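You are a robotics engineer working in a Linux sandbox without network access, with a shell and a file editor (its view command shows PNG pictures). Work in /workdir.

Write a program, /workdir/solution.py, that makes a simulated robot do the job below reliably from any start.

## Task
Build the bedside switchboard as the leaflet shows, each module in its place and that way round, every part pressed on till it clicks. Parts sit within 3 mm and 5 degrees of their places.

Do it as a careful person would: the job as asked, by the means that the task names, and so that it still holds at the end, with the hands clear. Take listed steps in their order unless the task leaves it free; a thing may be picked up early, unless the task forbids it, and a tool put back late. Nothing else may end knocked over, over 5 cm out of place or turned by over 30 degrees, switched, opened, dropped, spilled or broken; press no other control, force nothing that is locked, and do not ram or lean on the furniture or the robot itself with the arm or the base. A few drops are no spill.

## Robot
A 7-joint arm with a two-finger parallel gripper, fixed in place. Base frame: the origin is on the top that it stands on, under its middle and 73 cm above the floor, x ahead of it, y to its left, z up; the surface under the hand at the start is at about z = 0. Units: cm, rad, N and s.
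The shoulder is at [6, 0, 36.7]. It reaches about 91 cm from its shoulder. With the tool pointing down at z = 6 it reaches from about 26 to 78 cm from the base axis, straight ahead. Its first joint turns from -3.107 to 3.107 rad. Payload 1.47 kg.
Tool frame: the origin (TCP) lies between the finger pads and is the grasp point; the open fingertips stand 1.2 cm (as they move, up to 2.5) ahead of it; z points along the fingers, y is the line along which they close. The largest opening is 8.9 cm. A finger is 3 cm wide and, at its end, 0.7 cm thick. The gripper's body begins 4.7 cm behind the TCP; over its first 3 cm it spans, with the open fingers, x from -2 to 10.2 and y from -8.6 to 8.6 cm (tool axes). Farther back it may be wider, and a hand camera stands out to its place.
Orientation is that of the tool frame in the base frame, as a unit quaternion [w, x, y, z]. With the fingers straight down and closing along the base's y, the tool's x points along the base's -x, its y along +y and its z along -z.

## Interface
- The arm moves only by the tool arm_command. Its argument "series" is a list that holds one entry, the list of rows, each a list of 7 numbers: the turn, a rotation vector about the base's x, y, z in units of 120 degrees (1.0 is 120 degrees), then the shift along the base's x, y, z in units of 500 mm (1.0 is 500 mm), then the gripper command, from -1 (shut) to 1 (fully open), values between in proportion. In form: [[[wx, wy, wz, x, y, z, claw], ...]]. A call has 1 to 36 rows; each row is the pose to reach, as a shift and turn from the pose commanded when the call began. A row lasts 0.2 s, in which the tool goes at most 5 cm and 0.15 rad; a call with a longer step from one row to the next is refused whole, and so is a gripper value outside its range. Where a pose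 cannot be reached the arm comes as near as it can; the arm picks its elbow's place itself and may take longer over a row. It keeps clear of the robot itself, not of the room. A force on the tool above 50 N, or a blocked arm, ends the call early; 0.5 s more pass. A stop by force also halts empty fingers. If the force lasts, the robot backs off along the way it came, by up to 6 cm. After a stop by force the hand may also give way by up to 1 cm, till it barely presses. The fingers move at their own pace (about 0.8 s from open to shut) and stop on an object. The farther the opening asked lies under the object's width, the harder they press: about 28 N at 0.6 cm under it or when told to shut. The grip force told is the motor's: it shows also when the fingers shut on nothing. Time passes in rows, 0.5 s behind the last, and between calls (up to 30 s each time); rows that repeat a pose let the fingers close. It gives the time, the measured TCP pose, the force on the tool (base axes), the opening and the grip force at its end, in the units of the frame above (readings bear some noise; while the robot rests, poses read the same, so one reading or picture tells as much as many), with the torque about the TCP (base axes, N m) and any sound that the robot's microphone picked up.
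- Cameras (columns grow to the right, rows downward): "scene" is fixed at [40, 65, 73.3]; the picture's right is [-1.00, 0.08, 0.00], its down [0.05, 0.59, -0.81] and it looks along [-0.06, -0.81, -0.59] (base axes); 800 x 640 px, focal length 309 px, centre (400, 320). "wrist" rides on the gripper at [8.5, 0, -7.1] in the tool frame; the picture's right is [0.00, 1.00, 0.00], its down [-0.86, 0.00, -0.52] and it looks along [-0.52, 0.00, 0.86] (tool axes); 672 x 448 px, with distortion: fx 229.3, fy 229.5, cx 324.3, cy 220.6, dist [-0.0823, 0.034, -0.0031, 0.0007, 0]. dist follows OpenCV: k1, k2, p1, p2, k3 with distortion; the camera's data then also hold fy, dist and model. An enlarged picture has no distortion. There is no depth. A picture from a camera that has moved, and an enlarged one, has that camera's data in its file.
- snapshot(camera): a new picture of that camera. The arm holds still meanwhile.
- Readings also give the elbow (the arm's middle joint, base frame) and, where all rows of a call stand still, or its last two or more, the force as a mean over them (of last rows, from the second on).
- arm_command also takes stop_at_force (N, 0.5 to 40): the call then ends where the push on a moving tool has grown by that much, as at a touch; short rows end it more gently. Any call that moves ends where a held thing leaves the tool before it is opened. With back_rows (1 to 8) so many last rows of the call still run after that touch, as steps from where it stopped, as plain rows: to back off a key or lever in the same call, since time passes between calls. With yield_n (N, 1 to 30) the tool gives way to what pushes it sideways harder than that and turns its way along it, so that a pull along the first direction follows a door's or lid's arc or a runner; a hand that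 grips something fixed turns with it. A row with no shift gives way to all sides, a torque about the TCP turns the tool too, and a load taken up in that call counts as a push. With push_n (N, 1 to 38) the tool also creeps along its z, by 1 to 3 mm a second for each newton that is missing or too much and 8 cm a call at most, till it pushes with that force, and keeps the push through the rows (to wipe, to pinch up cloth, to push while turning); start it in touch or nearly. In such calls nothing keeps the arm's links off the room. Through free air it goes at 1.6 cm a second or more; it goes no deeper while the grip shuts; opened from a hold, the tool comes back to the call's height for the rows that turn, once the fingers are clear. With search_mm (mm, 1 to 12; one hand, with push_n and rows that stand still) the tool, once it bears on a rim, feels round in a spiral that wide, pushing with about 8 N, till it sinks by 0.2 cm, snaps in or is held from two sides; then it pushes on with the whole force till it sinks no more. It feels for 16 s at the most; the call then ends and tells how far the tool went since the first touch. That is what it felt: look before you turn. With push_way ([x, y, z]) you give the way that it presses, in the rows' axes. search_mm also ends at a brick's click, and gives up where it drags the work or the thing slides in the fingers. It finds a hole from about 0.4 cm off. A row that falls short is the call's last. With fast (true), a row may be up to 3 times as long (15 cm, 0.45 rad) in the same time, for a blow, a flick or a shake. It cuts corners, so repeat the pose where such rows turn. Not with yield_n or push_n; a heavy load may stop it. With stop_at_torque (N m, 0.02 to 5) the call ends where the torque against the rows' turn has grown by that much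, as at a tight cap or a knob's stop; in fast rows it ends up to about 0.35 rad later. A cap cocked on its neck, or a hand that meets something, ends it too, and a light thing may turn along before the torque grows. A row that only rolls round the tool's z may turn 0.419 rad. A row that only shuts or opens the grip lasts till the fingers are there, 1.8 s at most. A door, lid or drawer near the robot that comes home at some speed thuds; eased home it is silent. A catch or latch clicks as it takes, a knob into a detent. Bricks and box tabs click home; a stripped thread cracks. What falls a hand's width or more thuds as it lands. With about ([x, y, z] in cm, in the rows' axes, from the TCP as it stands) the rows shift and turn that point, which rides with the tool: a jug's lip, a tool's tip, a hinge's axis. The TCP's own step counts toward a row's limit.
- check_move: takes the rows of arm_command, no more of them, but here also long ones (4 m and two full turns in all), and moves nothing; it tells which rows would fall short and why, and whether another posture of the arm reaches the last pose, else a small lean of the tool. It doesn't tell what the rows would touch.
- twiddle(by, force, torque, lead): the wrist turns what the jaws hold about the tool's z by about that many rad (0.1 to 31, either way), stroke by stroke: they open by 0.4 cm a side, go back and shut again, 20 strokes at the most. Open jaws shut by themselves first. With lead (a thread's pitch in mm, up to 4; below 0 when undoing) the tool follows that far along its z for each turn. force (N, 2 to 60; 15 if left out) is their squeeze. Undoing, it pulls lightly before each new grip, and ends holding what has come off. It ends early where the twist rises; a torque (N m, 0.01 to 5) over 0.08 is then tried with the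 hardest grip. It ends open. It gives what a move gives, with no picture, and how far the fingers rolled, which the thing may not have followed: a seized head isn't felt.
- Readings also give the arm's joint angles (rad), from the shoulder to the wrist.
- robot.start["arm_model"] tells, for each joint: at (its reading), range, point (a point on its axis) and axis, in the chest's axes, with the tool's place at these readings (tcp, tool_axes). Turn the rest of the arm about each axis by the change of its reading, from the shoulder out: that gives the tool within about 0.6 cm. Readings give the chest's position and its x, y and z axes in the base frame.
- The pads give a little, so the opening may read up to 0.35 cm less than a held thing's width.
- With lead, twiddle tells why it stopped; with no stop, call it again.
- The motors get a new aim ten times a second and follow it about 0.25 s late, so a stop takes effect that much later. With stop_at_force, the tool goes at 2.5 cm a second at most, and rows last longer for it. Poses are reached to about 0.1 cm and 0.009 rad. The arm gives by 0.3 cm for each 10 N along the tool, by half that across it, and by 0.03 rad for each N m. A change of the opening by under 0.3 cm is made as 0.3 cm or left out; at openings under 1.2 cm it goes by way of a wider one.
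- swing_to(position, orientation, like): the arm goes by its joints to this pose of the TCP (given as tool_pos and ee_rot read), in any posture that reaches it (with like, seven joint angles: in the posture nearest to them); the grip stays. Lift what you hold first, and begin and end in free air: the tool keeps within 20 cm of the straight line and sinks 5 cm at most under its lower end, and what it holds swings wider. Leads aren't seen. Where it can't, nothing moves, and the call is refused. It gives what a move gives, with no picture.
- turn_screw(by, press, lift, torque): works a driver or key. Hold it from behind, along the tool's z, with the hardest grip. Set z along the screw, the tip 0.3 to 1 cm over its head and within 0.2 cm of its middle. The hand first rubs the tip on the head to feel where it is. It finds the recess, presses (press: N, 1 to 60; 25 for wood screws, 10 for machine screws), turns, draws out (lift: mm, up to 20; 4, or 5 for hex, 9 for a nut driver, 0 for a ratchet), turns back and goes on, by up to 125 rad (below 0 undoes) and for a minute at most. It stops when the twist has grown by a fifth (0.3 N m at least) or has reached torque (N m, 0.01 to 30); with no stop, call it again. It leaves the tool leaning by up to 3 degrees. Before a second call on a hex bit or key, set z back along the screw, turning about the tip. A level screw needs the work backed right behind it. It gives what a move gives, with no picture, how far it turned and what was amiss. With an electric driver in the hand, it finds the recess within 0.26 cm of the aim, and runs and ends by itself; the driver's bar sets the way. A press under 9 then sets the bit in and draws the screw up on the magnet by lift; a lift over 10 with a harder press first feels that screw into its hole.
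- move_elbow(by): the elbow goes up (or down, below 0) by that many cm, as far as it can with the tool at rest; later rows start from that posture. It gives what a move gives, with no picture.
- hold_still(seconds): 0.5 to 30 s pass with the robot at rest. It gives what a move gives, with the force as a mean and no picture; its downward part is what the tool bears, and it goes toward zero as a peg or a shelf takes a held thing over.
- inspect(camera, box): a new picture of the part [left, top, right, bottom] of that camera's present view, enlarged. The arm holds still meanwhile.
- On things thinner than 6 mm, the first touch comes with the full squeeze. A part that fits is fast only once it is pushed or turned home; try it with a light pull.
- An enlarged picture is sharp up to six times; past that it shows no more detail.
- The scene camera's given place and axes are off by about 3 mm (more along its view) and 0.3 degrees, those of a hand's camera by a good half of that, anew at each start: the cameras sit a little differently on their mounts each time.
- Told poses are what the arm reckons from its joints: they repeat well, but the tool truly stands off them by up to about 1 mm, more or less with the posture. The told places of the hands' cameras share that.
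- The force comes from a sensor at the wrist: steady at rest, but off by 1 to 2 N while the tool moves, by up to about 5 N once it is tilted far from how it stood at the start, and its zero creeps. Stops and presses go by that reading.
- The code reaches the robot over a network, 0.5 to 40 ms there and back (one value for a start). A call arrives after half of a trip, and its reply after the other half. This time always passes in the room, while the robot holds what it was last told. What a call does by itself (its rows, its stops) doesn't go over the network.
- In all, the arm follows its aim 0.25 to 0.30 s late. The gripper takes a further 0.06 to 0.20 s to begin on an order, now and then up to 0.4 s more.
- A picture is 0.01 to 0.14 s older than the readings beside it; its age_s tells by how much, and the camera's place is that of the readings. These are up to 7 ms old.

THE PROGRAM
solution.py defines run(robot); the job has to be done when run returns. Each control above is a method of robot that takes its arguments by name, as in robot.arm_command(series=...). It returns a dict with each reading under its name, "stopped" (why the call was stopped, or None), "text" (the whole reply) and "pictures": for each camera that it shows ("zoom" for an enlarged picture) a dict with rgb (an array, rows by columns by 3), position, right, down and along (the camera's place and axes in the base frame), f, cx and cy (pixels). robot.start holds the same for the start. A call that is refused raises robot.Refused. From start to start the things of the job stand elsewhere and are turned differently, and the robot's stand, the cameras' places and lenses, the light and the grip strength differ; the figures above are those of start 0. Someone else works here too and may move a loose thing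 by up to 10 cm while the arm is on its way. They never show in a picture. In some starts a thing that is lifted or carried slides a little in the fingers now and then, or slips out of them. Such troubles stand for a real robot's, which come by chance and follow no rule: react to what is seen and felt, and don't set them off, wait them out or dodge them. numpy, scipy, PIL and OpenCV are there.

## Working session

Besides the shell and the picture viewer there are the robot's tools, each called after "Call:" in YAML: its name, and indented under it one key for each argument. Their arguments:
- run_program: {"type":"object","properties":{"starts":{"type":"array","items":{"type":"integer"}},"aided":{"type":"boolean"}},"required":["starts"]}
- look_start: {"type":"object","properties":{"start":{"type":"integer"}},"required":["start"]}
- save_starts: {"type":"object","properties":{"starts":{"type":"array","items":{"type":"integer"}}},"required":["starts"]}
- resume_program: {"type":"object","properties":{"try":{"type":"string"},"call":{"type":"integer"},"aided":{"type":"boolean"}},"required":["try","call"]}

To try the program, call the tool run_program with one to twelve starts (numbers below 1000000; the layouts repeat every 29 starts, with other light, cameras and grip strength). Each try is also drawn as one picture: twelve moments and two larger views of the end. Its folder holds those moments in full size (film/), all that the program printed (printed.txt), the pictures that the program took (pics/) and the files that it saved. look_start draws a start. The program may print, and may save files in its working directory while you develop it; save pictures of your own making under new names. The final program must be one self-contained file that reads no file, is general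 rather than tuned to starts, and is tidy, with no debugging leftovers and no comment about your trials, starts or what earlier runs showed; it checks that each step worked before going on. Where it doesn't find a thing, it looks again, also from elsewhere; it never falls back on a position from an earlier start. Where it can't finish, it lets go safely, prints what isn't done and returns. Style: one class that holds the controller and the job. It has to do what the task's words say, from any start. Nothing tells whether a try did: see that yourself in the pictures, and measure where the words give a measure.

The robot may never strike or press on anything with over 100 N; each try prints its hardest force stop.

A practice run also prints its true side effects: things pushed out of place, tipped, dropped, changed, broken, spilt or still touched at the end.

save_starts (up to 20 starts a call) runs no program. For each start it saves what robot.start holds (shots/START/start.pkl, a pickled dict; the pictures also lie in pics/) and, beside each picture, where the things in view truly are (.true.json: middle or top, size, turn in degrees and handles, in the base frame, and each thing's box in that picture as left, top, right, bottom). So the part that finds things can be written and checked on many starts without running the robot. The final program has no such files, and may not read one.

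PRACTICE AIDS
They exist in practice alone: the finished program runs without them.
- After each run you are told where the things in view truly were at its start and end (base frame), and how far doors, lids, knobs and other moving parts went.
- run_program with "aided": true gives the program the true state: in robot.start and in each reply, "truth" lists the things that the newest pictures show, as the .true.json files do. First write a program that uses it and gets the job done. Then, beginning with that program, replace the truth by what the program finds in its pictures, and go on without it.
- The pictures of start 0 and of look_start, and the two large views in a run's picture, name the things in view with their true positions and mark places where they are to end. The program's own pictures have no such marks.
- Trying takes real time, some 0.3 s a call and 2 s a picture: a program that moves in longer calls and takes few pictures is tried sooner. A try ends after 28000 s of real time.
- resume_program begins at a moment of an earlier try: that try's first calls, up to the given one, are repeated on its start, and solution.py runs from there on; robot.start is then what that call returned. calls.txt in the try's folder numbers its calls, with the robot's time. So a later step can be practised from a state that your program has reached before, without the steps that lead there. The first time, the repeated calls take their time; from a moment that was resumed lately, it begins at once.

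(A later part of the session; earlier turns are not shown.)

Call:
run_program:
  starts: [15,44,43,67,35,33,36,29]
  aided: true

```text
start 15: the program ran to its end; ended at 962 s after 590 calls; force stops 0; side effects: none; picture: runs/026_start15/film.png
truly, at the start (base frame, cm): grid frame middle [57.5, 34.1, 2.4], turned -15.0 degrees; indicator module middle [80.0, 25.7, 2.8], turned -111.0 degrees; white switch module middle [68.6, 6.0, 2.8], turned 132.0 degrees; white switch module middle [43.0, -13.8, 2.8], turned 99.0 degrees; white switch module middle [22.0, -35.7, 1.1], turned -170.0 degrees; white switch module middle [57.3, 1.3, 2.8], turned 36.0 degrees; dimmer module middle [46.3, -8.5, 2.8], turned -59.0 degrees; fan regulator module middle [65.8, 13.2, 2.8], turned 166.0 degrees; three-pin module middle [39.2, -19.5, 3.4], turned -135.0 degrees; red switch module middle [30.5, -33.3, 2.8], turned 76.0 degrees; charger module middle [80.2, 9.6, 1.7], turned -60.0 degrees; blank module middle [62.9, 4.2, 3.4], turned -135.0 degrees; cover plate middle [24.0, -12.0, 2.5], turned -135.0 degrees; small knob middle [37.6, 12.4, 2.5], turned 25.0 degrees; small knob middle [31.5, 11.4, 2.5], turned -122.0 degrees; surface case middle [44.9, 5.3, 4.5], turned -135.0 degrees
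truly, at the end (base frame, cm): grid frame middle [44.8, 5.3, 6.6], turned -135.0 degrees; indicator module middle [51.4, 6.9, 6.9], turned -135.0 degrees; white switch module middle [46.5, 2.0, 6.9], turned 45.0 degrees; white switch module middle [48.1, 3.6, 6.9], turned 45.0 degrees; white switch module middle [49.8, 5.2, 6.9], turned -134.0 degrees; white switch module middle [41.6, 6.9, 6.9], turned 45.0 degrees; dimmer module middle [44.9, 0.4, 7.3], turned 45.0 degrees; fan regulator module middle [43.3, -1.3, 7.3], turned 45.0 degrees; three-pin module middle [45.6, 11.0, 6.8], turned -135.0 degrees; red switch module middle [43.2, 8.6, 6.9], turned 45.0 degrees; charger module middle [39.9, 5.3, 6.8], turned 45.0 degrees; blank module middle [38.3, 3.7, 6.8], turned -135.0 degrees; cover plate middle [44.8, 5.3, 7.5], turned -135.0 degrees; small knob middle [43.3, -1.3, 9.2], turned -27.0 degrees; small knob middle [44.8, 0.3, 9.2], turned -167.0 degrees; surface case middle [44.8, 5.3, 4.5], turned -135.0 degrees
the fingers met something by the blank
the fingers met something by the knob
the switchboard is built
sim 962 calls 590

start 44: the program ran to its end; ended at 848 s after 533 calls; force stops 0; side effects: none; picture: runs/026_start44/film.png
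truly, at the start (base frame, cm): grid frame middle [57.5, 34.1, 2.4], turned -15.0 degrees; indicator module middle [80.0, 25.7, 2.8], turned -111.0 degrees; white switch module middle [68.6, 6.0, 2.8], turned 132.0 degrees; white switch module middle [43.0, -13.8, 2.8], turned 99.0 degrees; white switch module middle [22.0, -35.7, 1.1], turned -170.0 degrees; white switch module middle [57.3, 1.3, 2.8], turned 36.0 degrees; dimmer module middle [46.3, -8.5, 2.8], turned -59.0 degrees; fan regulator module middle [65.8, 13.2, 2.8], turned 166.0 degrees; three-pin module middle [39.2, -19.5, 3.4], turned -135.0 degrees; red switch module middle [30.5, -33.3, 2.8], turned 76.0 degrees; charger module middle [80.2, 9.6, 1.7], turned -60.0 degrees; blank module middle [62.9, 4.2, 3.4], turned -135.0 degrees; cover plate middle [24.0, -12.0, 2.5], turned -135.0 degrees; small knob middle [37.6, 12.4, 2.5], turned 25.0 degrees; small knob middle [31.5, 11.4, 2.5], turned -122.0 degrees; surface case middle [44.9, 5.3, 4.5], turned -135.0 degrees
truly, at the end (base frame, cm): grid frame middle [44.8, 5.3, 6.6], turned -135.0 degrees; indicator module middle [51.4, 6.9, 6.9], turned 45.0 degrees; white switch module middle [41.5, 6.9, 6.9], turned 45.0 degrees; white switch module middle [49.7, 5.3, 6.9], turned -135.0 degrees; white switch module middle [48.1, 3.6, 6.9], turned -135.0 degrees; white switch module middle [46.5, 2.0, 6.9], turned 45.0 degrees; dimmer module middle [44.9, 0.4, 7.3], turned 45.0 degrees; fan regulator module middle [43.2, -1.3, 7.3], turned 46.0 degrees; three-pin module middle [45.6, 11.0, 6.8], turned -135.0 degrees; red switch module middle [43.2, 8.6, 6.9], turned 45.0 degrees; charger module middle [39.9, 5.3, 6.8], turned 45.0 degrees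; blank module middle [38.3, 3.7, 6.8], turned -135.0 degrees; cover plate middle [44.8, 5.3, 7.5], turned -135.0 degrees; small knob middle [43.2, -1.3, 9.2], turned -66.0 degrees; small knob middle [44.8, 0.3, 9.2], turned 176.0 degrees; surface case middle [44.8, 5.3, 4.5], turned -135.0 degrees
the switch is no longer where it was
the switchboard is built
sim 848 calls 533

start 43: the program ran to its end; ended at 1269 s after 801 calls; force stops 0; side effects: none; picture: runs/026_start43/film.png
truly, at the start (base frame, cm): grid frame middle [61.0, 31.4, 2.4], turned 162.0 degrees; indicator module middle [78.0, 25.6, 2.8], turned 46.0 degrees; white switch module middle [86.8, 23.9, 2.1], turned 38.0 degrees; white switch module middle [48.0, -8.9, 2.8], turned 167.0 degrees; white switch module middle [31.3, -24.1, 2.8], turned 151.0 degrees; white switch module middle [66.4, 14.2, 2.8], turned 157.0 degrees; dimmer module middle [59.4, -0.1, 2.8], turned -130.0 degrees; fan regulator module middle [58.0, 12.8, 2.8], turned 49.0 degrees; three-pin module middle [38.1, -15.6, 3.4], turned 162.0 degrees; red switch module middle [33.0, -30.6, 2.8], turned 177.0 degrees; charger module middle [75.0, 14.7, 2.8], turned 102.0 degrees; blank module middle [65.2, 6.8, 2.8], turned 0.0 degrees; cover plate middle [24.0, -12.0, 2.5], turned -135.0 degrees; small knob middle [34.7, 12.6, 2.5], turned 141.0 degrees; small knob middle [29.2, 9.3, 2.5], turned -108.0 degrees; surface case middle [44.9, 5.3, 4.5], turned -135.0 degrees
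truly, at the end (base frame, cm): grid frame middle [44.8, 5.3, 6.6], turned -135.0 degrees; indicator module middle [51.4, 6.9, 6.9], turned 45.0 degrees; white switch module middle [49.7, 5.2, 6.9], turned 45.0 degrees; white switch module middle [46.5, 2.0, 6.9], turned -135.0 degrees; white switch module middle [48.1, 3.6, 6.9], turned 45.0 degrees; white switch module middle [41.5, 6.9, 6.9], turned -135.0 degrees; dimmer module middle [44.8, 0.4, 7.3], turned 45.0 degrees; fan regulator module middle [43.2, -1.3, 7.3], turned -135.0 degrees; three-pin module middle [45.6, 11.0, 6.8], turned -134.0 degrees; red switch module middle [43.2, 8.6, 6.9], turned 45.0 degrees; charger module middle [39.9, 5.3, 6.8], turned -136.0 degrees; blank module middle [38.3, 3.7, 6.8], turned 45.0 degrees; cover plate middle [44.8, 5.3, 7.5], turned -135.0 degrees; small knob middle [44.8, 0.4, 9.2], turned 69.0 degrees; small knob middle [43.2, -1.3, 9.2], turned -157.0 degrees; surface case middle [44.8, 5.3, 4.5], turned -135.0 degrees
the indicator slipped out of the fingers
the switch slipped out of the fingers
the fingers met something by the fan
the fingers missed the fan
the switchboard is built
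sim 1269 calls 801

start 67: the program ran to its end; ended at 1234 s after 636 calls; force stops 0; side effects: none; picture: runs/026_start67/film.png
truly, at the start (base frame, cm): grid frame middle [11.3, 31.4, 2.4], turned -28.0 degrees; indicator module middle [18.6, 43.4, 2.3], turned 140.0 degrees; white switch module middle [26.5, 43.8, 2.8], turned 160.0 degrees; white switch module middle [55.0, 13.2, 2.8], turned 174.0 degrees; white switch module middle [79.6, -15.3, 2.1], turned -45.0 degrees; white switch module middle [46.0, 19.8, 3.5], turned -45.0 degrees; dimmer module middle [35.8, 20.6, 2.8], turned 165.0 degrees; fan regulator module middle [37.5, 28.3, 3.9], turned -45.0 degrees; three-pin module middle [62.2, -1.6, 3.4], turned -59.0 degrees; red switch module middle [78.7, -2.7, 1.8], turned 63.0 degrees; charger module middle [33.2, 32.5, 3.4], turned -45.0 degrees; blank module middle [41.7, 24.0, 3.4], turned -45.0 degrees; cover plate middle [58.0, -14.8, 2.5], turned -45.0 degrees; small knob middle [16.3, 8.6, 0.9], turned 145.0 degrees; small knob middle [33.5, -5.7, 2.5], turned 3.0 degrees; green cloth middle [30.4, 53.5, 1.9], its own corners [[32.2, 55.1, 0.1], [38.7, 50.3, 3.1], [28.1, 47.4, 0.2], [26.1, 63.2, 0.1]], 22% lying open
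truly, at the end (base frame, cm): indicator module middle [39.0, 12.5, 6.9], turned -45.0 degrees; white switch module middle [39.0, 2.7, 6.9], turned 135.0 degrees; white switch module middle [42.3, 9.3, 6.9], turned 135.0 degrees; white switch module middle [43.9, 7.6, 6.9], turned 135.0 degrees; white switch module middle [40.7, 10.9, 6.9], turned -45.0 degrees; dimmer module middle [45.5, 6.0, 7.3], turned 135.0 degrees; fan regulator module middle [47.1, 4.4, 7.3], turned -45.0 degrees; three-pin module middle [34.9, 6.8, 6.8], turned -45.0 degrees; red switch module middle [37.3, 4.3, 6.9], turned -45.0 degrees; charger module middle [40.6, 1.1, 6.8], turned -45.0 degrees; blank module middle [42.2, -0.6, 6.8], turned -45.0 degrees; cover plate middle [40.6, 6.0, 7.5], turned -45.0 degrees; small knob middle [47.1, 4.4, 9.2], turned 62.0 degrees; small knob middle [45.5, 6.0, 9.2], turned 65.0 degrees; surface case middle [40.6, 6.0, 4.5], turned -45.0 degrees; electrics board middle [42.1, 7.4, 1.5], turned -45.0 degrees
the knob can't be reached
the knob can't be reached
the knob can't be reached
the knob can't be reached
the switchboard is built
sim 1234 calls 636

start 35: the program ran to its end; ended at 974 s after 589 calls; force stops 0; side effects: none; picture: runs/026_start35/film.png
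truly, at the start (base frame, cm): grid frame middle [60.8, 25.7, 2.4], turned -28.0 degrees; indicator module middle [52.3, 15.5, 2.8], turned 32.0 degrees; white switch module middle [78.3, 4.0, 2.1], turned -40.0 degrees; white switch module middle [42.5, -19.1, 2.8], turned 169.0 degrees; white switch module middle [35.9, -38.4, 2.1], turned -45.0 degrees; white switch module middle [58.8, -8.4, 2.8], turned -28.0 degrees; dimmer module middle [49.5, -14.3, 2.8], turned 41.0 degrees; fan regulator module middle [65.2, 6.0, 2.8], turned -61.0 degrees; three-pin module middle [39.2, -26.5, 3.4], turned -135.0 degrees; red switch module middle [24.1, -42.7, 1.1], turned -80.0 degrees; charger module middle [82.9, 17.4, 2.8], turned 45.0 degrees; blank module middle [65.0, -3.6, 2.8], turned -81.0 degrees; cover plate middle [24.0, -19.1, 2.5], turned -135.0 degrees; small knob middle [46.2, 21.1, 0.8], turned 50.0 degrees; small knob middle [29.8, 0.8, 2.5], turned 142.0 degrees
truly, at the end (base frame, cm): grid frame middle [44.9, -1.7, 6.6], turned -135.0 degrees; indicator module middle [51.4, -0.2, 6.9], turned 45.0 degrees; white switch module middle [41.6, -0.1, 6.9], turned 45.0 degrees; white switch module middle [46.5, -5.1, 6.9], turned 45.0 degrees; white switch module middle [49.8, -1.8, 6.9], turned 45.0 degrees; white switch module middle [48.2, -3.4, 6.9], turned 45.0 degrees; dimmer module middle [44.9, -6.7, 7.3], turned 45.0 degrees; fan regulator module middle [43.3, -8.3, 7.3], turned -135.0 degrees; three-pin module middle [45.7, 4.0, 6.8], turned -135.0 degrees; red switch module middle [43.2, 1.5, 6.9], turned 45.0 degrees; charger module middle [40.0, -1.7, 6.8], turned 45.0 degrees; blank module middle [38.3, -3.3, 6.8], turned 44.0 degrees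; cover plate middle [44.9, -1.7, 7.5], turned -135.0 degrees; small knob middle [43.3, -8.3, 9.2], turned -33.0 degrees; small knob middle [44.9, -6.7, 9.2], turned -164.0 degrees; surface case middle [44.9, -1.7, 4.5], turned -135.0 degrees
the blank is no longer where it was
the switchboard is built
sim 974 calls 587

start 33: the program ran to its end; ended at 903 s after 536 calls; force stops 0; side effects: none; picture: runs/026_start33/film.png
truly, at the start (base frame, cm): grid frame middle [52.0, 27.9, 2.4], turned -52.0 degrees; indicator module middle [73.0, 23.9, 1.9], turned 38.0 degrees; white switch module middle [67.6, 12.1, 2.8], turned 69.0 degrees; white switch module middle [37.0, -20.9, 2.8], turned 108.0 degrees; white switch module middle [7.7, -33.8, 1.8], turned -124.0 degrees; white switch module middle [51.6, -7.1, 3.5], turned -135.0 degrees; dimmer module middle [41.7, -15.6, 2.8], turned -155.0 degrees; fan regulator module middle [60.8, 3.6, 2.8], turned -46.0 degrees; three-pin module middle [32.2, -26.5, 3.4], turned -135.0 degrees; red switch module middle [19.8, -33.4, 2.8], turned 9.0 degrees; charger module middle [68.1, 5.3, 2.8], turned 49.0 degrees; blank module middle [49.6, 5.4, 2.8], turned -161.0 degrees; cover plate middle [17.0, -19.1, 2.5], turned -135.0 degrees; small knob middle [39.2, 17.0, 2.5], turned 64.0 degrees; small knob middle [29.1, 7.3, 2.5], turned 144.0 degrees; surface case middle [37.8, -1.8, 4.5], turned -135.0 degrees
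truly, at the end (base frame, cm): grid frame middle [37.8, -1.8, 6.6], turned -135.0 degrees; indicator module middle [44.3, -0.2, 6.9], turned 45.0 degrees; white switch module middle [34.5, -0.1, 6.9], turned 44.0 degrees; white switch module middle [39.4, -5.1, 6.9], turned 45.0 degrees; white switch module middle [41.1, -3.5, 6.9], turned -135.0 degrees; white switch module middle [42.7, -1.8, 6.9], turned -134.0 degrees; dimmer module middle [37.8, -6.7, 7.3], turned -135.0 degrees; fan regulator module middle [36.1, -8.3, 7.3], turned -135.0 degrees; three-pin module middle [38.6, 4.0, 6.8], turned -135.0 degrees; red switch module middle [36.1, 1.5, 6.9], turned 45.0 degrees; charger module middle [32.9, -1.7, 6.8], turned 45.0 degrees; blank module middle [31.2, -3.4, 6.8], turned -135.0 degrees; cover plate middle [37.8, -1.8, 7.5], turned -135.0 degrees; small knob middle [36.1, -8.3, 9.2], turned 65.0 degrees; small knob middle [37.8, -6.7, 9.2], turned 78.0 degrees; surface case middle [37.8, -1.8, 4.5], turned -135.0 degrees
the fingers missed the switch
the red slipped out of the fingers
the switchboard is built
sim 902 calls 534

start 36: the program ran to its end; ended at 872 s after 534 calls; force stops 0; side effects: none; picture: runs/026_start36/film.png
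truly, at the start (base frame, cm): grid frame middle [26.1, 20.3, 2.4], turned 152.0 degrees; indicator module middle [43.2, 18.1, 2.8], turned -34.0 degrees; white switch module middle [49.8, 28.7, 2.0], turned 90.0 degrees; white switch module middle [46.6, -29.2, 2.8], turned -22.0 degrees; white switch module middle [39.1, -57.1, 2.1], turned -84.0 degrees; white switch module middle [48.5, 6.7, 2.8], turned 61.0 degrees; dimmer module middle [45.5, -20.5, 2.8], turned 52.0 degrees; fan regulator module middle [41.5, 1.5, 2.8], turned -7.0 degrees; three-pin module middle [46.5, -36.0, 3.4], turned -90.0 degrees; red switch module middle [49.0, -61.5, 1.1], turned 98.0 degrees; charger module middle [17.0, 4.1, 2.0], turned 173.0 degrees; blank module middle [45.8, -10.2, 2.8], turned 103.0 degrees; cover plate middle [30.5, -41.5, 2.5], turned -90.0 degrees; small knob middle [21.4, -6.4, 2.5], turned -167.0 degrees; small knob middle [19.9, -23.9, 2.5], turned -51.0 degrees; surface case middle [33.0, -14.5, 4.5], turned -90.0 degrees
truly, at the end (base frame, cm): indicator module middle [36.5, -8.7, 6.9], turned -90.0 degrees; white switch module middle [36.4, -11.0, 6.9], turned -91.0 degrees; white switch module middle [29.5, -15.7, 6.9], turned 90.0 degrees; white switch module middle [36.5, -13.3, 6.9], turned 90.0 degrees; white switch module middle [36.5, -15.6, 6.9], turned -90.0 degrees; dimmer module middle [36.5, -17.9, 7.3], turned 90.0 degrees; fan regulator module middle [36.5, -20.2, 7.3], turned -90.0 degrees; three-pin module middle [29.4, -9.9, 6.8], turned -90.0 degrees; red switch module middle [29.5, -13.4, 6.9], turned 90.0 degrees; charger module middle [29.5, -18.0, 6.8], turned 90.0 degrees; blank module middle [29.5, -20.3, 6.8],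 turned 90.0 degrees; cover plate middle [32.9, -14.5, 7.5], turned -90.0 degrees; small knob middle [36.5, -17.9, 9.2], turned 166.0 degrees; small knob middle [36.4, -20.2, 9.2], turned -1.0 degrees; surface case middle [32.9, -14.5, 4.5], turned -90.0 degrees; electrics board middle [35.0, -14.5, 1.5], turned -90.0 degrees
the switchboard is built
sim 872 calls 533

start 29: the program ran to its end; ended at 848 s after 528 calls; force stops 0; side effects: none; picture: runs/026_start29/film.png
truly, at the start (base frame, cm): grid frame middle [53.4, 23.8, 2.4], turned -114.0 degrees; indicator module middle [71.5, 13.4, 2.8], turned -153.0 degrees; white switch module middle [85.3, 19.0, 1.9], turned 37.0 degrees; white switch module middle [50.6, -15.8, 2.8], turned 173.0 degrees; white switch module middle [24.4, -36.3, 2.8], turned -126.0 degrees; white switch module middle [55.2, -8.5, 2.8], turned 49.0 degrees; dimmer module middle [57.3, 7.7, 2.8], turned -149.0 degrees; fan regulator module middle [64.5, 2.4, 2.8], turned 109.0 degrees; three-pin module middle [43.6, -19.3, 3.4], turned 54.0 degrees; red switch module middle [34.1, -40.4, 2.1], turned -51.0 degrees; charger module middle [67.4, 8.6, 2.8], turned -12.0 degrees; blank module middle [62.9, -2.8, 3.4], turned -135.0 degrees; cover plate middle [24.0, -19.1, 2.5], turned -135.0 degrees; small knob middle [37.6, 6.2, 2.5], turned -154.0 degrees; small knob middle [30.1, 1.3, 2.5], turned 48.0 degrees; surface case middle [44.9, -1.8, 4.5], turned -135.0 degrees
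truly, at the end (base frame, cm): grid frame middle [44.8, -1.8, 6.6], turned -135.0 degrees; indicator module middle [51.4, -0.2, 6.9], turned -135.0 degrees; white switch module middle [46.5, -5.1, 6.9], turned 45.0 degrees; white switch module middle [48.1, -3.5, 6.9], turned 45.0 degrees; white switch module middle [41.5, -0.1, 6.9], turned -135.0 degrees; white switch module middle [49.7, -1.8, 6.9], turned 45.0 degrees; dimmer module middle [44.8, -6.7, 7.3], turned -135.0 degrees; fan regulator module middle [43.2, -8.3, 7.3], turned 45.0 degrees; three-pin module middle [45.6, 4.0, 6.8], turned -135.0 degrees; red switch module middle [43.2, 1.5, 6.9], turned -135.0 degrees; charger module middle [39.9, -1.8, 6.8], turned -135.0 degrees; blank module middle [38.3, -3.4, 6.8], turned -135.0 degrees; cover plate middle [44.8, -1.8, 7.5], turned -135.0 degrees; small knob middle [43.2, -8.3, 9.2], turned 119.0 degrees; small knob middle [44.8, -6.7, 9.2], turned 103.0 degrees; surface case middle [44.8, -1.8, 4.5], turned -135.0 degrees
the switchboard is built
sim 848 calls 528
```

```bash
cd /workdir; ls runs/026_start67/ | head -30; grep -n "!!\|== step\|rake\|stock knob" runs/026_start67/log.txt | cut -c1-180 | head -70
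```

```text
calls.txt
film
film.png
log.txt
pics
printed.txt
solution.py
state133.pkl
state151.pkl
state194.pkl
state225.pkl
state267.pkl
state285.pkl
state302.pkl
state344.pkl
state374.pkl
state394.pkl
state40.pkl
state412.pkl
state435.pkl
state455.pkl
state476.pkl
state486.pkl
state497.pkl
state561.pkl
state91.pkl
55:   stock knob [  3.18 -13.3    2.45] up 1.00 m 0.85
56:   stock knob [-19.11 -15.25   0.9 ] up 0.00 m 0.80
59:== step 0 grid call 40 cpu 27
65:45 91.2 grip<rake<rearrange  [ 0.02 -0.05 21.05] w 0.0 F [ 0.1 -0.2  0.1]   
66:46 95.7 <genexpr><travel<rake  [-20.41 -12.1    7.97] w 0.0 F [ 0.4  0.  -0.1]   
67:47 98.2 approach<rake<rearrange {'stop_at_force': 6} [-21.5  -14.73   4.06] w 0.0 F [0.7 0.7 0.2]   
68:48 100.1 rake<rearrange<<genexpr> {'stop_at_force': 8} [-19.95 -14.73   4.18] w 0.0 F [ 0.5  0.6 -0.1]   STOP stopped in row 7: the force on the tool changed by as much as was a
69:49 105.2 rake<rearrange<<genexpr> {'stop_at_force': 8} [-12.57 -14.77   4.7 ] w 0.0 F [0.4 0.4 0.2]   
70:50 106.6 withdraw<rake<rearrange  [-11.38 -11.98   8.87] w 0.0 F [0.4 0.5 0.2]   
79:   stock knob [-18.38 -15.22   0.9 ] up -0.00 m 0.73
81:59 139.0 <genexpr><travel<rake  [-9.4  -3.99 14.02] w 0.0 F [ 0.3  0.7 -0.4]   
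82:60 140.4 <genexpr><travel<rake  [-17.12 -14.01   6.81] w 0.0 F [-0.1  0.1 -0.2]   
83:61 142.9 approach<rake<rearrange {'stop_at_force': 6} [-20.58 -15.45   3.53] w 0.0 F [ 0.   0.3 -0.3]   
84:62 145.0 rake<rearrange<<genexpr> {'stop_at_force': 8} [-18.7  -15.5    3.64] w 0.0 F [-0.6  0.8  1.3]   STOP stopped in row 8: the force on the tool changed by as much as was a
85:63 147.0 rake<rearrange<<genexpr> {'stop_at_force': 8} [-17.3  -15.43   4.26] w 0.0 F [-0.2 -0.2 -0.3]   STOP stopped in row 7: the force on the tool changed by as much as was a
86:64 148.4 withdraw<rake<rearrange  [-13.85 -14.07   7.53] w 0.0 F [-0.6  0.4 -0.5]   
95:   stock knob [-17.18 -14.92   0.9 ] up -0.00 m 0.77
118:== step 1 indicator call 91 cpu 91
166:== step 2 switch call 133 cpu 93
188:== step 3 switch call 151 cpu 93
237:== step 4 switch call 194 cpu 95
273:== step 5 dimmer call 225 cpu 96
321:== step 6 fan call 267 cpu 98
343:== step 7 socket call 285 cpu 98
364:== step 8 red call 302 cpu 98
412:== step 9 switch call 344 cpu 100
447:== step 10 charger call 374 cpu 101
471:== step 11 blank call 394 cpu 102
493:== step 12 cover call 412 cpu 102
520:== step 13 knob call 435 cpu 102
544:== step 14 knob call 455 cpu 102
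549:459 820.4 grip<rake<rearrange  [-0.02 -0.03 20.95] w 0.0 F [0.1 0.1 0.2]   
550:460 821.8 <genexpr><travel<rake  [-20.2  -12.63   8.49] w 0.0 F [0.7 0.7 0.8] dq 0.30  
551:461 824.4 approach<rake<rearrange {'stop_at_force': 6} [-20.15 -14.71   3.99] w 0.0 F [0.7 0.5 0.3]   
552:462 826.0 rake<rearrange<<genexpr> {'stop_at_force': 8} [-18.91 -14.72   4.1 ] w 0.0 F [-0.5  1.5  3.9]   STOP stopped in row 6: the force on the tool changed by as much as was
553:463 831.4 rake<rearrange<<genexpr> {'stop_at_force': 8} [-11.17 -14.76   4.64] w 0.0 F [0.5 0.7 0.4]   
554:464 832.8 withdraw<rake<rearrange  [-11.19 -12.58   9.26] w 0.0 F [0.5 0.8 0.1]   
568:   stock knob [-16.43 -14.83   0.99] up -0.04 m 0.72
570:!!  the knob can't be reached
571:== step 14 knob call 476 cpu 147
583:   stock knob [-16.46 -14.87   0.85] up -0.00 m 0.77
585:!!  the knob can't be reached
586:== step 14 knob call 486 cpu 161
599:   stock knob [-16.46 -14.88   1.  ] up 0.03 m 0.81
601:!!  the knob can't be reached
602:== step 14 knob call 497 cpu 175
614:   stock knob [-16.46 -14.86   0.9 ] up -0.00 m 0.71
616:508 955.7 grip<rake<rearrange  [ -3.74 -19.47  16.1 ] w 0.0 F [-1.4  0.1 -0.2]   
617:509 957.0 <genexpr><travel<rake  [-14.52 -14.88   7.17] w 0.0 F [-0.9  0.2 -0.1]   
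618:510 959.5 approach<rake<rearrange {'stop_at_force': 6} [-18.24 -14.88   3.89] w 0.0 F [-0.6  0.  -0.2]   
619:511 961.8 rake<rearrange<<genexpr> {'stop_at_force': 8} [-16.08 -14.92   4.06] w 0.0 F [-1.9  1.3  2.6]   STOP stopped in row 9: the force on the tool changed by as much as was
620:512 966.6 rake<rearrange<<genexpr> {'stop_at_force': 8} [ -9.14 -14.8    4.56] w 0.0 F [-1.   0.4 -0.4]   
621:513 967.9 withdraw<rake<rearrange  [ -5.35 -14.83   8.  ] w 0.0 F [-0.8  0.1 -0.5]   
644:   stock knob [-16.05 -14.85   0.9 ] up -0.00 m 0.63
646:535 1018.9 grip<rake<rearrange  [ -2.78 -10.59  19.46] w 0.0 F [-0.4  0.5 -0.2]   
647:536 1021.6 <genexpr><travel<rake  [-9.25 -7.18 19.62] w 0.0 F [0.2 0.4 0. ]   
648:537 1024.3 <genexpr><travel<rake  [-17.84 -12.79   8.5 ] w 0.0 F [0.2 0.5 0.1] dq 0.12  
649:538 1026.9 approach<rake<rearrange {'stop_at_force': 6} [-18.62 -14.73   4.05] w 0.0 F [0.5 0.7 0.3]   
650:539 1028.5 rake<rearrange<<genexpr> {'stop_at_force': 8} [-17.47 -14.8    4.04] w 0.0 F [0.3 0.8 0.2]   STOP stopped in row 6: the force on the tool changed by as much as was a
651:540 1031.7 rake<rearrange<<genexpr> {'stop_at_force': 8} [-13.64 -14.72   4.78] w 0.0 F [0.4 0.6 0.4]   
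652:541 1033.1 withdraw<rake<rearrange  [-12.85 -12.75   9.45] w 0.0 F [0.2 0.5 0. ]   
674:   stock knob [-15.63 -14.93   0.97] up 0.06 m 0.71
676:!!  the knob can't be reached
677:== step 14 knob call 561 cpu 243
697:   stock knob [-15.67 -14.96   0.9 ] up -0.00 m 0.81
699:580 1131.3 grip<rake<rearrange  [ -5.31 -22.35  18.39] w 0.0 F [-0.8  0.1 -0.1]   
700:581 1133.3 <genexpr><travel<rake  [-14.74 -15.9    7.25] w 0.0 F [-0.6  0.2 -0.3]   
701:582 1135.9 approach<rake<rearrange {'stop_at_force': 6} [-17.86 -15.87   3.19] w 0.0 F [-0.7  0.2 -0.1]   
702:583 1138.0 rake<rearrange<<genexpr> {'stop_at_force': 8} [-16.05 -15.9    3.32] w 0.0 F [-1.4  0.3  1.3]   STOP stopped in row 8: the force on the tool changed by as much as wa
703:584 1140.0 rake<rearrange<<genexpr> {'stop_at_force': 8} [-14.79 -15.92   3.93] w 0.0 F [-1.1 -0.1 -0.2]   STOP stopped in row 8: the force on the tool changed by as much as wa
```

View /workdir/runs/026_start67/film.png

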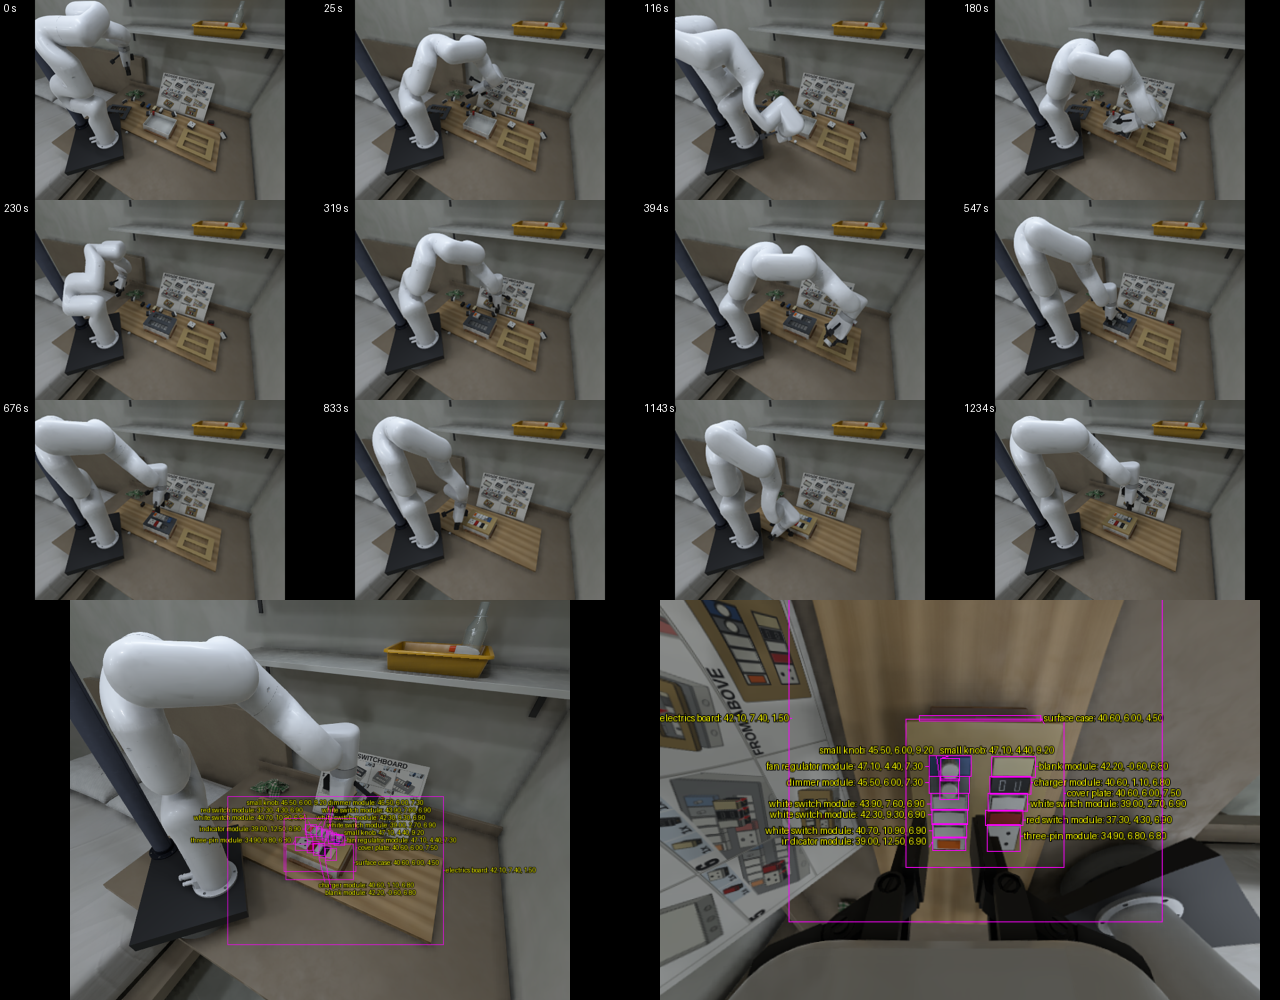

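```bash
cd /workdir; sed -n 700,790p runs/026_start67/log.txt | grep -v "photo\|look" | cut -c1-170; grep -n "STAND" src/10_geom.py; sed -n '/^STAND/,/^$/p' src/10_geom.py; cat dev/lib.py | head -50
```

```text
581 1133.3 <genexpr><travel<rake  [-14.74 -15.9    7.25] w 0.0 F [-0.6  0.2 -0.3]   
582 1135.9 approach<rake<rearrange {'stop_at_force': 6} [-17.86 -15.87   3.19] w 0.0 F [-0.7  0.2 -0.1]   
583 1138.0 rake<rearrange<<genexpr> {'stop_at_force': 8} [-16.05 -15.9    3.32] w 0.0 F [-1.4  0.3  1.3]   STOP stopped in row 8: the force on the tool changed by as much
584 1140.0 rake<rearrange<<genexpr> {'stop_at_force': 8} [-14.79 -15.92   3.93] w 0.0 F [-1.1 -0.1 -0.2]   STOP stopped in row 8: the force on the tool changed by as much
585 1141.4 withdraw<rake<rearrange  [-11.76 -15.89   7.92] w 0.0 F [-0.4  0.  -0.3]   
586 1142.9 grip<view_from_above<search_work  [-11.76 -15.88   7.91] w 8.88 F [-0.7  0.1 -0.2]   
587 1144.2 <genexpr><travel<view_from_above  [ -7.98 -12.63  15.78] w 8.88 F [-0.6  0.5 -0.3]   
588 1146.8 <genexpr><travel<view_from_above  [-0.05  0.02 21.02] w 8.88 F [-0.2  0.2  0.4]   
   on work []
   stock knob [-14.07 -14.87   1.  ] up 0.01 m 0.74
   missing []
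598 1163.3 grip<pick<rearrange  [-6.54 -4.78 17.79] w 2.67 F [0.4 0.7 0.2]   
599 1165.0 <genexpr><travel<pick  [-9.98 -8.54 18.12] w 2.67 F [0.6 0.7 0.8]   
600 1166.6 <genexpr><travel<pick  [-14.45 -13.6    7.94] w 2.67 F [0.3 0.3 0.6]   
   confirm knob [-14.15 -14.85   1.  ] up 0.01 m 0.73 moved [-0.08  0.09  0.  ] True err [0.1  0.16 0.1 ] tilt 89/87 yaw 120/-30.0
602 1169.2 approach<pick<rearrange {'stop_at_force': 6} [-14.08 -15.46   3.38] w 2.67 F [0.5 0.5 0.5]   
603 1170.7 pick<rearrange<<genexpr>  [-14.09 -15.47   3.37] w 1.85 F [0.5 0.6 0.6]   
604 1172.1 withdraw<pick<rearrange  [-14.01 -15.48   7.87] w 1.85 F [0.5 0.6 0.6]   
605 1173.6 <genexpr><travel<put  [-30.58   7.89   9.56] w 1.85 F [0.2 0.1 0.8]   
606 1176.9 put<rearrange<<genexpr> {'stop_at_force': 3} [-28.54   8.24   5.04] w 1.85 F [-0.1  0.4  1. ]   STOP stopped in row 10: the force on the tool changed by as muc
607 1178.0 let_go<put<rearrange  [-28.53   8.24   5.03] w 3.05 F [-0.1  0.1  0.8]   
608 1179.4 withdraw<put<rearrange  [-30.45   7.72   9.78] w 3.05 F [-0.1  0.3  0.6]   
609 1183.1 grip<pick<rearrange  [-30.45   7.76   9.77] w 3.33 F [0.  0.4 0.5]   
610 1185.8 <genexpr><travel<pick  [-27.09   8.66   9.64] w 3.33 F [0.1 0.1 0. ]   
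   confirm knob [-28.9    8.15   2.6 ] up -0.00 m 0.71 moved [ 0.18 -0.2   0.  ] True err [ 0.03 -0.05  0.  ] tilt 90/87 yaw -30/61.0
612 1188.4 approach<pick<rearrange {'stop_at_force': 6} [-27.7    8.48   4.72] w 3.33 F [ 0.   0.3 -0.2]   
613 1189.5 pick<rearrange<<genexpr>  [-27.71   8.48   4.71] w 1.85 F [-0.1  0.3 -0.1]   
614 1190.9 withdraw<pick<rearrange  [-27.71   8.49   9.2 ] w 1.85 F [ 0.1  0.2 -0.2]   
615 1192.8 <genexpr><travel<put  [-34.44  10.52  12.29] w 1.85 F [0.9 0.8 0.7]   
616 1194.6 <genexpr><travel<put  [-31.14  13.4    7.42] w 1.85 F [0.4 1.1 0.8]   
617 1198.3 put<rearrange<<genexpr> {'stop_at_force': 3} [-27.15  12.27   4.73] w 1.85 F [0.8 0.8 2.2]   STOP stopped in row 12: the force on the tool changed by as much a
618 1199.5 let_go<put<rearrange  [-27.16  12.27   4.72] w 3.05 F [0.5 0.7 1.6]   
619 1200.8 withdraw<put<rearrange  [-31.18  13.3    7.59] w 3.05 F [0.8 0.7 1. ]   
620 1202.2 grip<pick<do_step  [-31.18  13.32   7.6 ] w 3.35 F [0.7 0.7 1.2]   
621 1203.6 <genexpr><travel<pick  [-32.5   13.12  12.54] w 3.35 F [0.9 0.4 0.8]   
622 1205.1 <genexpr><travel<pick  [-25.7   11.88   9.66] w 3.35 F [0.  0.2 0.4]   
   confirm knob [-26.06  12.05   2.45] up 1.00 m 0.62 moved [-0.12  0.32  0.  ] True err [ 0.09  0.01 -0.05] tilt 0/0 yaw 119/58.0
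624 1207.8 approach<pick<do_step {'stop_at_force': 6} [-26.14  12.03   4.68] w 3.35 F [0.1 0.2 0.4]   
625 1208.9 pick<do_step  [-26.14  12.03   4.67] w 1.85 F [0.3 0.  0.4]   
626 1210.3 withdraw<pick<do_step  [-26.09  11.98   9.2 ] w 1.85 F [0.1 0.4 0. ]   
627 1212.4 <genexpr><travel<hover  [-9.45 11.01 17.7 ] w 1.85 F [-0.2  0.1  0.2] dq 0.12  
628 1213.7 <genexpr><travel<hover  [ 5.52  3.36 14.26] w 1.85 F [-0.5  0.2  0.2]   
   hold knob [-0.   -0.03 -0.02] [-0.  0.  0.] err [ 0.09  0.03 -0.04] tilt 0/0 yaw -45/60.0
630 1216.3 set_in<do_step {'stop_at_force': 4} [ 5.71  3.46 12.1 ] w 1.85 F [-0.1 -0.5  0.9]   STOP stopped in row 9: the force on the tool changed by as much as was aske
631 1224.0 push<set_in<do_step {'push_n': 8, 'search_mm': 4} [ 5.78  3.2  11.54] w 1.85 F [-0.1  0.6  1.3]   STOP stopped in row 3: it sank and bears again, or is held fr
632 1225.9 push<press<set_in {'push_n': 25, 'yield_n': 2} [ 5.89  3.34 10.98] w 1.85 F [-4.   0.3 25.1]  HEARD snap 
633 1227.3 push<press<set_in {'push_n': 2, 'yield_n': 2} [ 5.83  3.31 11.01] w 1.85 F [-0.8  0.1  7.3]   
634 1229.7 let_go<do_step  [ 5.96  3.23 10.98] w 2.65 F [-0.2  0.3  0.2]   
635 1230.6 do_step  [ 5.81  3.15 13.75] w 2.65 F [0.  0.  0.1]   
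636 1234.5 finish {'stop_at_force': 8} [ 5.84  3.12 22.03] w 2.65 F [-0.1  0.3  0. ]   
168:STAND = np.concatenate([
257:    return np.minimum(clearance(T, moving, np.concatenate([STAND, fixed]), limit), 8 * clearance(T, moving, KEEP_OUT, limit / 8))
268:    return np.minimum(gap, (distance(middles[:, 3:], STAND).min(2) - radii[3:]).min(1))
STAND = np.concatenate([
    blocks((-13.8, 14.05, -13.7, 21.6, 6.6, 10.3), (-1, 12.4, -6.4, 6.4, 10, 11.5), (1, 11, -5, 5, 10, 30), (0, 12, -7, 7, 27, 43)),
    POLE, placed(spin(Z, np.arange(4) * np.pi / 4), blocks((-12.6, 12.6, -5.2, 5.2, 0, 7)))[:, 0]])
KEEP_OUT = placed(shift(6 * X) @ spin(Z, np.arange(4) * np.pi / 4), blocks((-8.3, 8.3, -3.45, 3.45, 10, 43)))[:, 0]

import glob,pickle,time,sys
for _f in sorted(glob.glob('/workdir/src/[0-9]*.py')): exec(compile(open(_f).read(),_f,'exec'))
np.set_printoptions(suppress=True,precision=2,linewidth=200)
NAMES={'surface case':'case','grid frame':'grid','cover plate':'cover','indicator module':'indicator','white switch module':'switch','dimmer module':'dimmer','fan regulator module':'fan','three-pin module':'socket','red switch module':'red','charger module':'charger','blank module':'blank','small knob':'knob'}
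SETS={int(f.split('start')[1].split('/')[0]):f for f in glob.glob('/workdir/runs/01[24]*/survey.pkl')}
def load(n):
    o,t=pickle.load(open(SETS[n],'rb'))
    V={}
    for tag,p,T,w,q in o: V.setdefault(tag,[]).append(view_of(p,np.eye(4),placed(T,hand(w)[:-2]))); V[tag][-1].rgb=p['rgb']
    return V,[dict(x,kind=NAMES[x['name']]) for x in t if x['name'] in NAMES]
def mont(ims,c,w,name):
    ims=[cv2.resize(i,(w,w*i.shape[0]//i.shape[1]),interpolation=cv2.INTER_AREA) for i in ims]
    for k in range(-len(ims)%c): ims.append(ims[0]*0)
    cv2.imwrite(name,np.vstack([np.hstack(ims[i:i+c]) for i in range(0,len(ims),c)]))
def draw(view,things,im=None):
    im=(255*(view.rgb[:,:,::-1]/255)**.7).astype(np.uint8).copy() if im is None else im
    for kind,T in things:
        p=edges_in_view(SHAPES[kind],T,view,blocks())[0]
        for u in project(view,p)[0]: cv2.circle(im,(int(u[0]*8),int(u[1]*8)),9,(0,255,0),-1,16,3)
    return im

def setup(n):
    V,truth=load(n); M,parts=pickle.load(open('/workdir/dev/big.pkl','rb'))[n]; C=parts[0].pose; site=shift([*C[:2,3],0])@spin(Z,heading(C))
    for vs in V.values():
        for v in vs: v.pose=v.told@M
    white=usual(tones_at(carry(site,lattice([-6,-3,0,3,6],[-3,0,3],[2])),V['survey'],blocks()))
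    known=np.concatenate([STAND,placed(site,np.concatenate([ROOM[-1:],blocks((-10,10,-7.5,7.5,1.7,6.5),(-53,-33,21,36,0,3))]))]+[solid_of(p) for p in parts[1:]])
    return V,truth,site,white,known

import json,os
def pics_of(run):
    calls=[int(l.split()[0]) for l in open(f'/workdir/runs/{run}/log.txt') if l.split()[1:2]==['photo']]
    return dict(zip(calls,sorted(glob.glob(f'/workdir/runs/{run}/pics/*_zoom.png'))))
def pic(run,call):
    f=pics_of(run)[call]; p=json.load(open(f[:-3]+'json')); p['rgb']=cv2.imread(f)[:,:,::-1].copy(); return p
def state(run,call):
    n=max(k for k in [int(f.split('state')[-1][:-4]) for f in glob.glob(f'/workdir/runs/{run}/state*.pkl')] if k<=call)
    return SimpleNamespace(**pickle.load(open(f'/workdir/runs/{run}/state{n}.pkl','rb')))

def views_after(run,call,tag='views_of<search_work',n=4):
    """overview + close views of the first search_work after a call"""
    L=[l.split() for l in open(f'/workdir/runs/{run}/log.txt') if l.split()[1:2]==['photo']]
    L=[(int(l[0]),l[2]) for l in L if int(l[0])>call]; S=state(run,call); V=[]
    for c,t in L[:n+1]:
        if t in(tag,'view_from_above<search_work'):
            p=pic(run,c); T=view_of(p,np.eye(4),blocks()).told@inverse(CAMERA); v=view_of(p,S.mount,placed(T,hand(8.88)[:-2])); v.rgb=p['rgb']; V.append(v)
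        else: break
    return S,V
```

```bash
cd /workdir; for s in 15 43 33; do echo "#### $s"; grep -B9 -A1 '!!  the fingers' runs/026_start$s/log.txt | grep -v "photo" | cut -c1-175; done
```

```text
#### 15
442 734.2 <genexpr><travel<view_from_above  [-0.    0.09 21.07] w 8.87 F [ 1.8 -0.3  0.4]   
   seat [0. 0. 0.] 0.0 err [ 0.7  -0.5   0.03] tilt 0/0 yaw -135/-135.0
444 735.4 grip<pick<do_step  [ 0.   -0.07 20.97] w 5.88 F [ 1.  -0.4 -0.1]   
445 736.9 <genexpr><travel<pick  [-11.46  13.48  11.56] w 5.88 F [ 0.3 -0.5 -0.4]   
   confirm blank [-12.01  13.48   3.35] up 1.00 m 0.85 moved [-0.01 -0.01 -0.  ] True err [ 0.12 -0.04 -0.05] tilt 0/0 yaw -135/-135.0
447 739.7 approach<pick<do_step {'stop_at_force': 6} [-11.46  13.51   7.22] w 5.88 F [ 0.6 -0.7  0.6]   STOP stopped in row 3: the force on the tool changed by as much as was 
448 741.0 withdraw<pick<do_step  [-11.46  13.48  12.3 ] w 5.88 F [ 0.7 -0.2 -0.4]   
!!  the fingers met something by the blank
== step 11 blank call 448 cpu 63
--
   seat [0. 0. 0.] 0.0 err [ 0.67 -0.39  0.03] tilt 0/0 yaw -135/-135.0
545 892.1 grip<pick<do_step  [-0.03 -0.01 21.02] w 3.26 F [ 0.7 -0.2 -0.3]   
546 894.3 <genexpr><travel<pick  [  0.02 -10.41  15.68] w 3.26 F [ 0.5 -0.1 -0.1] dq 0.14  
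547 895.3 <genexpr><travel<pick  [  0.07 -10.42   9.63] w 3.26 F [ 0.2 -0.6 -0.1]   
   confirm knob [  0.11 -10.34   2.45] up 1.00 m 0.51 moved [ 0.02 -0.09  0.  ] True err [-0.    0.   -0.05] tilt 0/0 yaw -80/25.0
549 898.0 approach<pick<do_step {'stop_at_force': 6} [  0.2  -10.37   5.41] w 3.26 F [-0.3 -0.6  2.1]   STOP stopped in row 3: the force on the tool changed by as much as was 
550 899.4 withdraw<pick<do_step  [  0.16 -10.4   10.53] w 3.26 F [ 0.7 -0.3 -0.1]   
!!  the fingers met something by the knob
551 900.7 withdraw<recover  [  0.17 -10.37  15.58] w 3.26 F [ 0.6 -0.5 -0.3]   
#### 43
   seat [0. 0. 0.] 0.0 err [ 0.67 -0.54  0.01] tilt 0/0 yaw -135/-135.0
371 617.2 grip<pick<rearrange  [ 0.02  0.02 21.01] w 5.87 F [ 0.4 -0.3 -0.5]   
372 618.4 <genexpr><travel<pick  [-10.1    1.25  20.62] w 5.87 F [ 0.8 -0.4 -1.4]   
373 619.6 <genexpr><travel<pick  [-14.5    4.1    9.57] w 5.87 F [ 0.   0.2 -0.7]   
   confirm fan [-15.36   4.09   2.77] up 0.04 m 0.64 moved [ 0.06  0.06 -0.  ] True err [ 0.06 -0.04 -0.  ] tilt 87/87 yaw -134/46.0
375 621.5 approach<pick<rearrange {'stop_at_force': 6} [-14.49   4.02   7.73] w 5.87 F [ 0.7 -0.1 -0.6]   STOP stopped in row 2: the force on the tool changed by as much as wa
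376 622.8 withdraw<pick<rearrange  [-14.71   4.09  12.93] w 5.87 F [ 0.5  0.1 -1. ]   
!!  the fingers met something by the fan
== step 6 fan call 376 cpu 96
--
428 687.2 <genexpr><travel<pick  [38.48  3.81 22.25] w 5.87 F [ 0.1 -0.1 -1.2]   
429 689.8 <genexpr><travel<pick  [-14.48  -6.12  23.  ] w 5.87 F [ 0.4  0.  -1.1]   
430 691.5 <genexpr><travel<pick  [-17.89   4.57   9.08] w 5.87 F [ 0.7  0.  -0.3]   
   confirm fan [-16.11   4.31   2.77] up 0.04 m 0.68 moved [0.15 0.19 0.  ] True err [ 0.21  0.09 -0.  ] tilt 87/88 yaw -141/39.0
432 694.0 approach<pick<rearrange {'stop_at_force': 6} [-15.43   4.29   4.88] w 5.87 F [ 0.5  0.3 -0.6]   
433 695.2 pick<rearrange<<genexpr>  [-15.43   4.29   4.88] w 5.15 F [ 0.5  0.4 -0.3]   
434 696.8 grip<pick<rearrange  [-15.43   4.29   4.88] w 5.87 F [ 0.5  0.3 -0.4]   
435 698.1 withdraw<pick<rearrange  [-18.11   4.5    9.14] w 5.84 F [ 0.9  0.2 -0.6]   
!!  the fingers missed the fan
== step 6 fan call 435 cpu 109
#### 33
   seat [0. 0. 0.] 0.0 err [ 0.3  -0.46  0.18] tilt 0/0 yaw -135/-135.0
151 282.2 grip<pick<rearrange  [-0.03  0.05 21.  ] w 5.88 F [-0.5 -0.1 -0.3]   
152 284.6 <genexpr><travel<pick  [-26.32  13.3    8.63] w 5.88 F [-1.4  0.6 -0.7]   
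   confirm switch [-30.99  11.17   2.77] up 0.04 m 0.88 moved [-0.02  0.06  0.  ] True err [-0.11 -0.1  -0.02] tilt 87/87 yaw -111/69.0
154 287.2 approach<pick<rearrange {'stop_at_force': 6} [-29.5   11.8    4.95] w 5.88 F [-1.4  0.8 -0.6]   
155 288.4 pick<rearrange<<genexpr>  [-29.51  11.79   4.94] w 3.69 F [-1.4  0.7 -0.8]   
156 289.5 grip<pick<rearrange  [-29.51  11.79   4.93] w 5.84 F [-1.4  0.9 -0.7]   
157 291.1 withdraw<pick<rearrange  [-26.39  13.16   8.77] w 5.88 F [-1.5  0.8 -0.6]   
!!  the fingers missed the switch
== step 3 switch call 157 cpu 42
```

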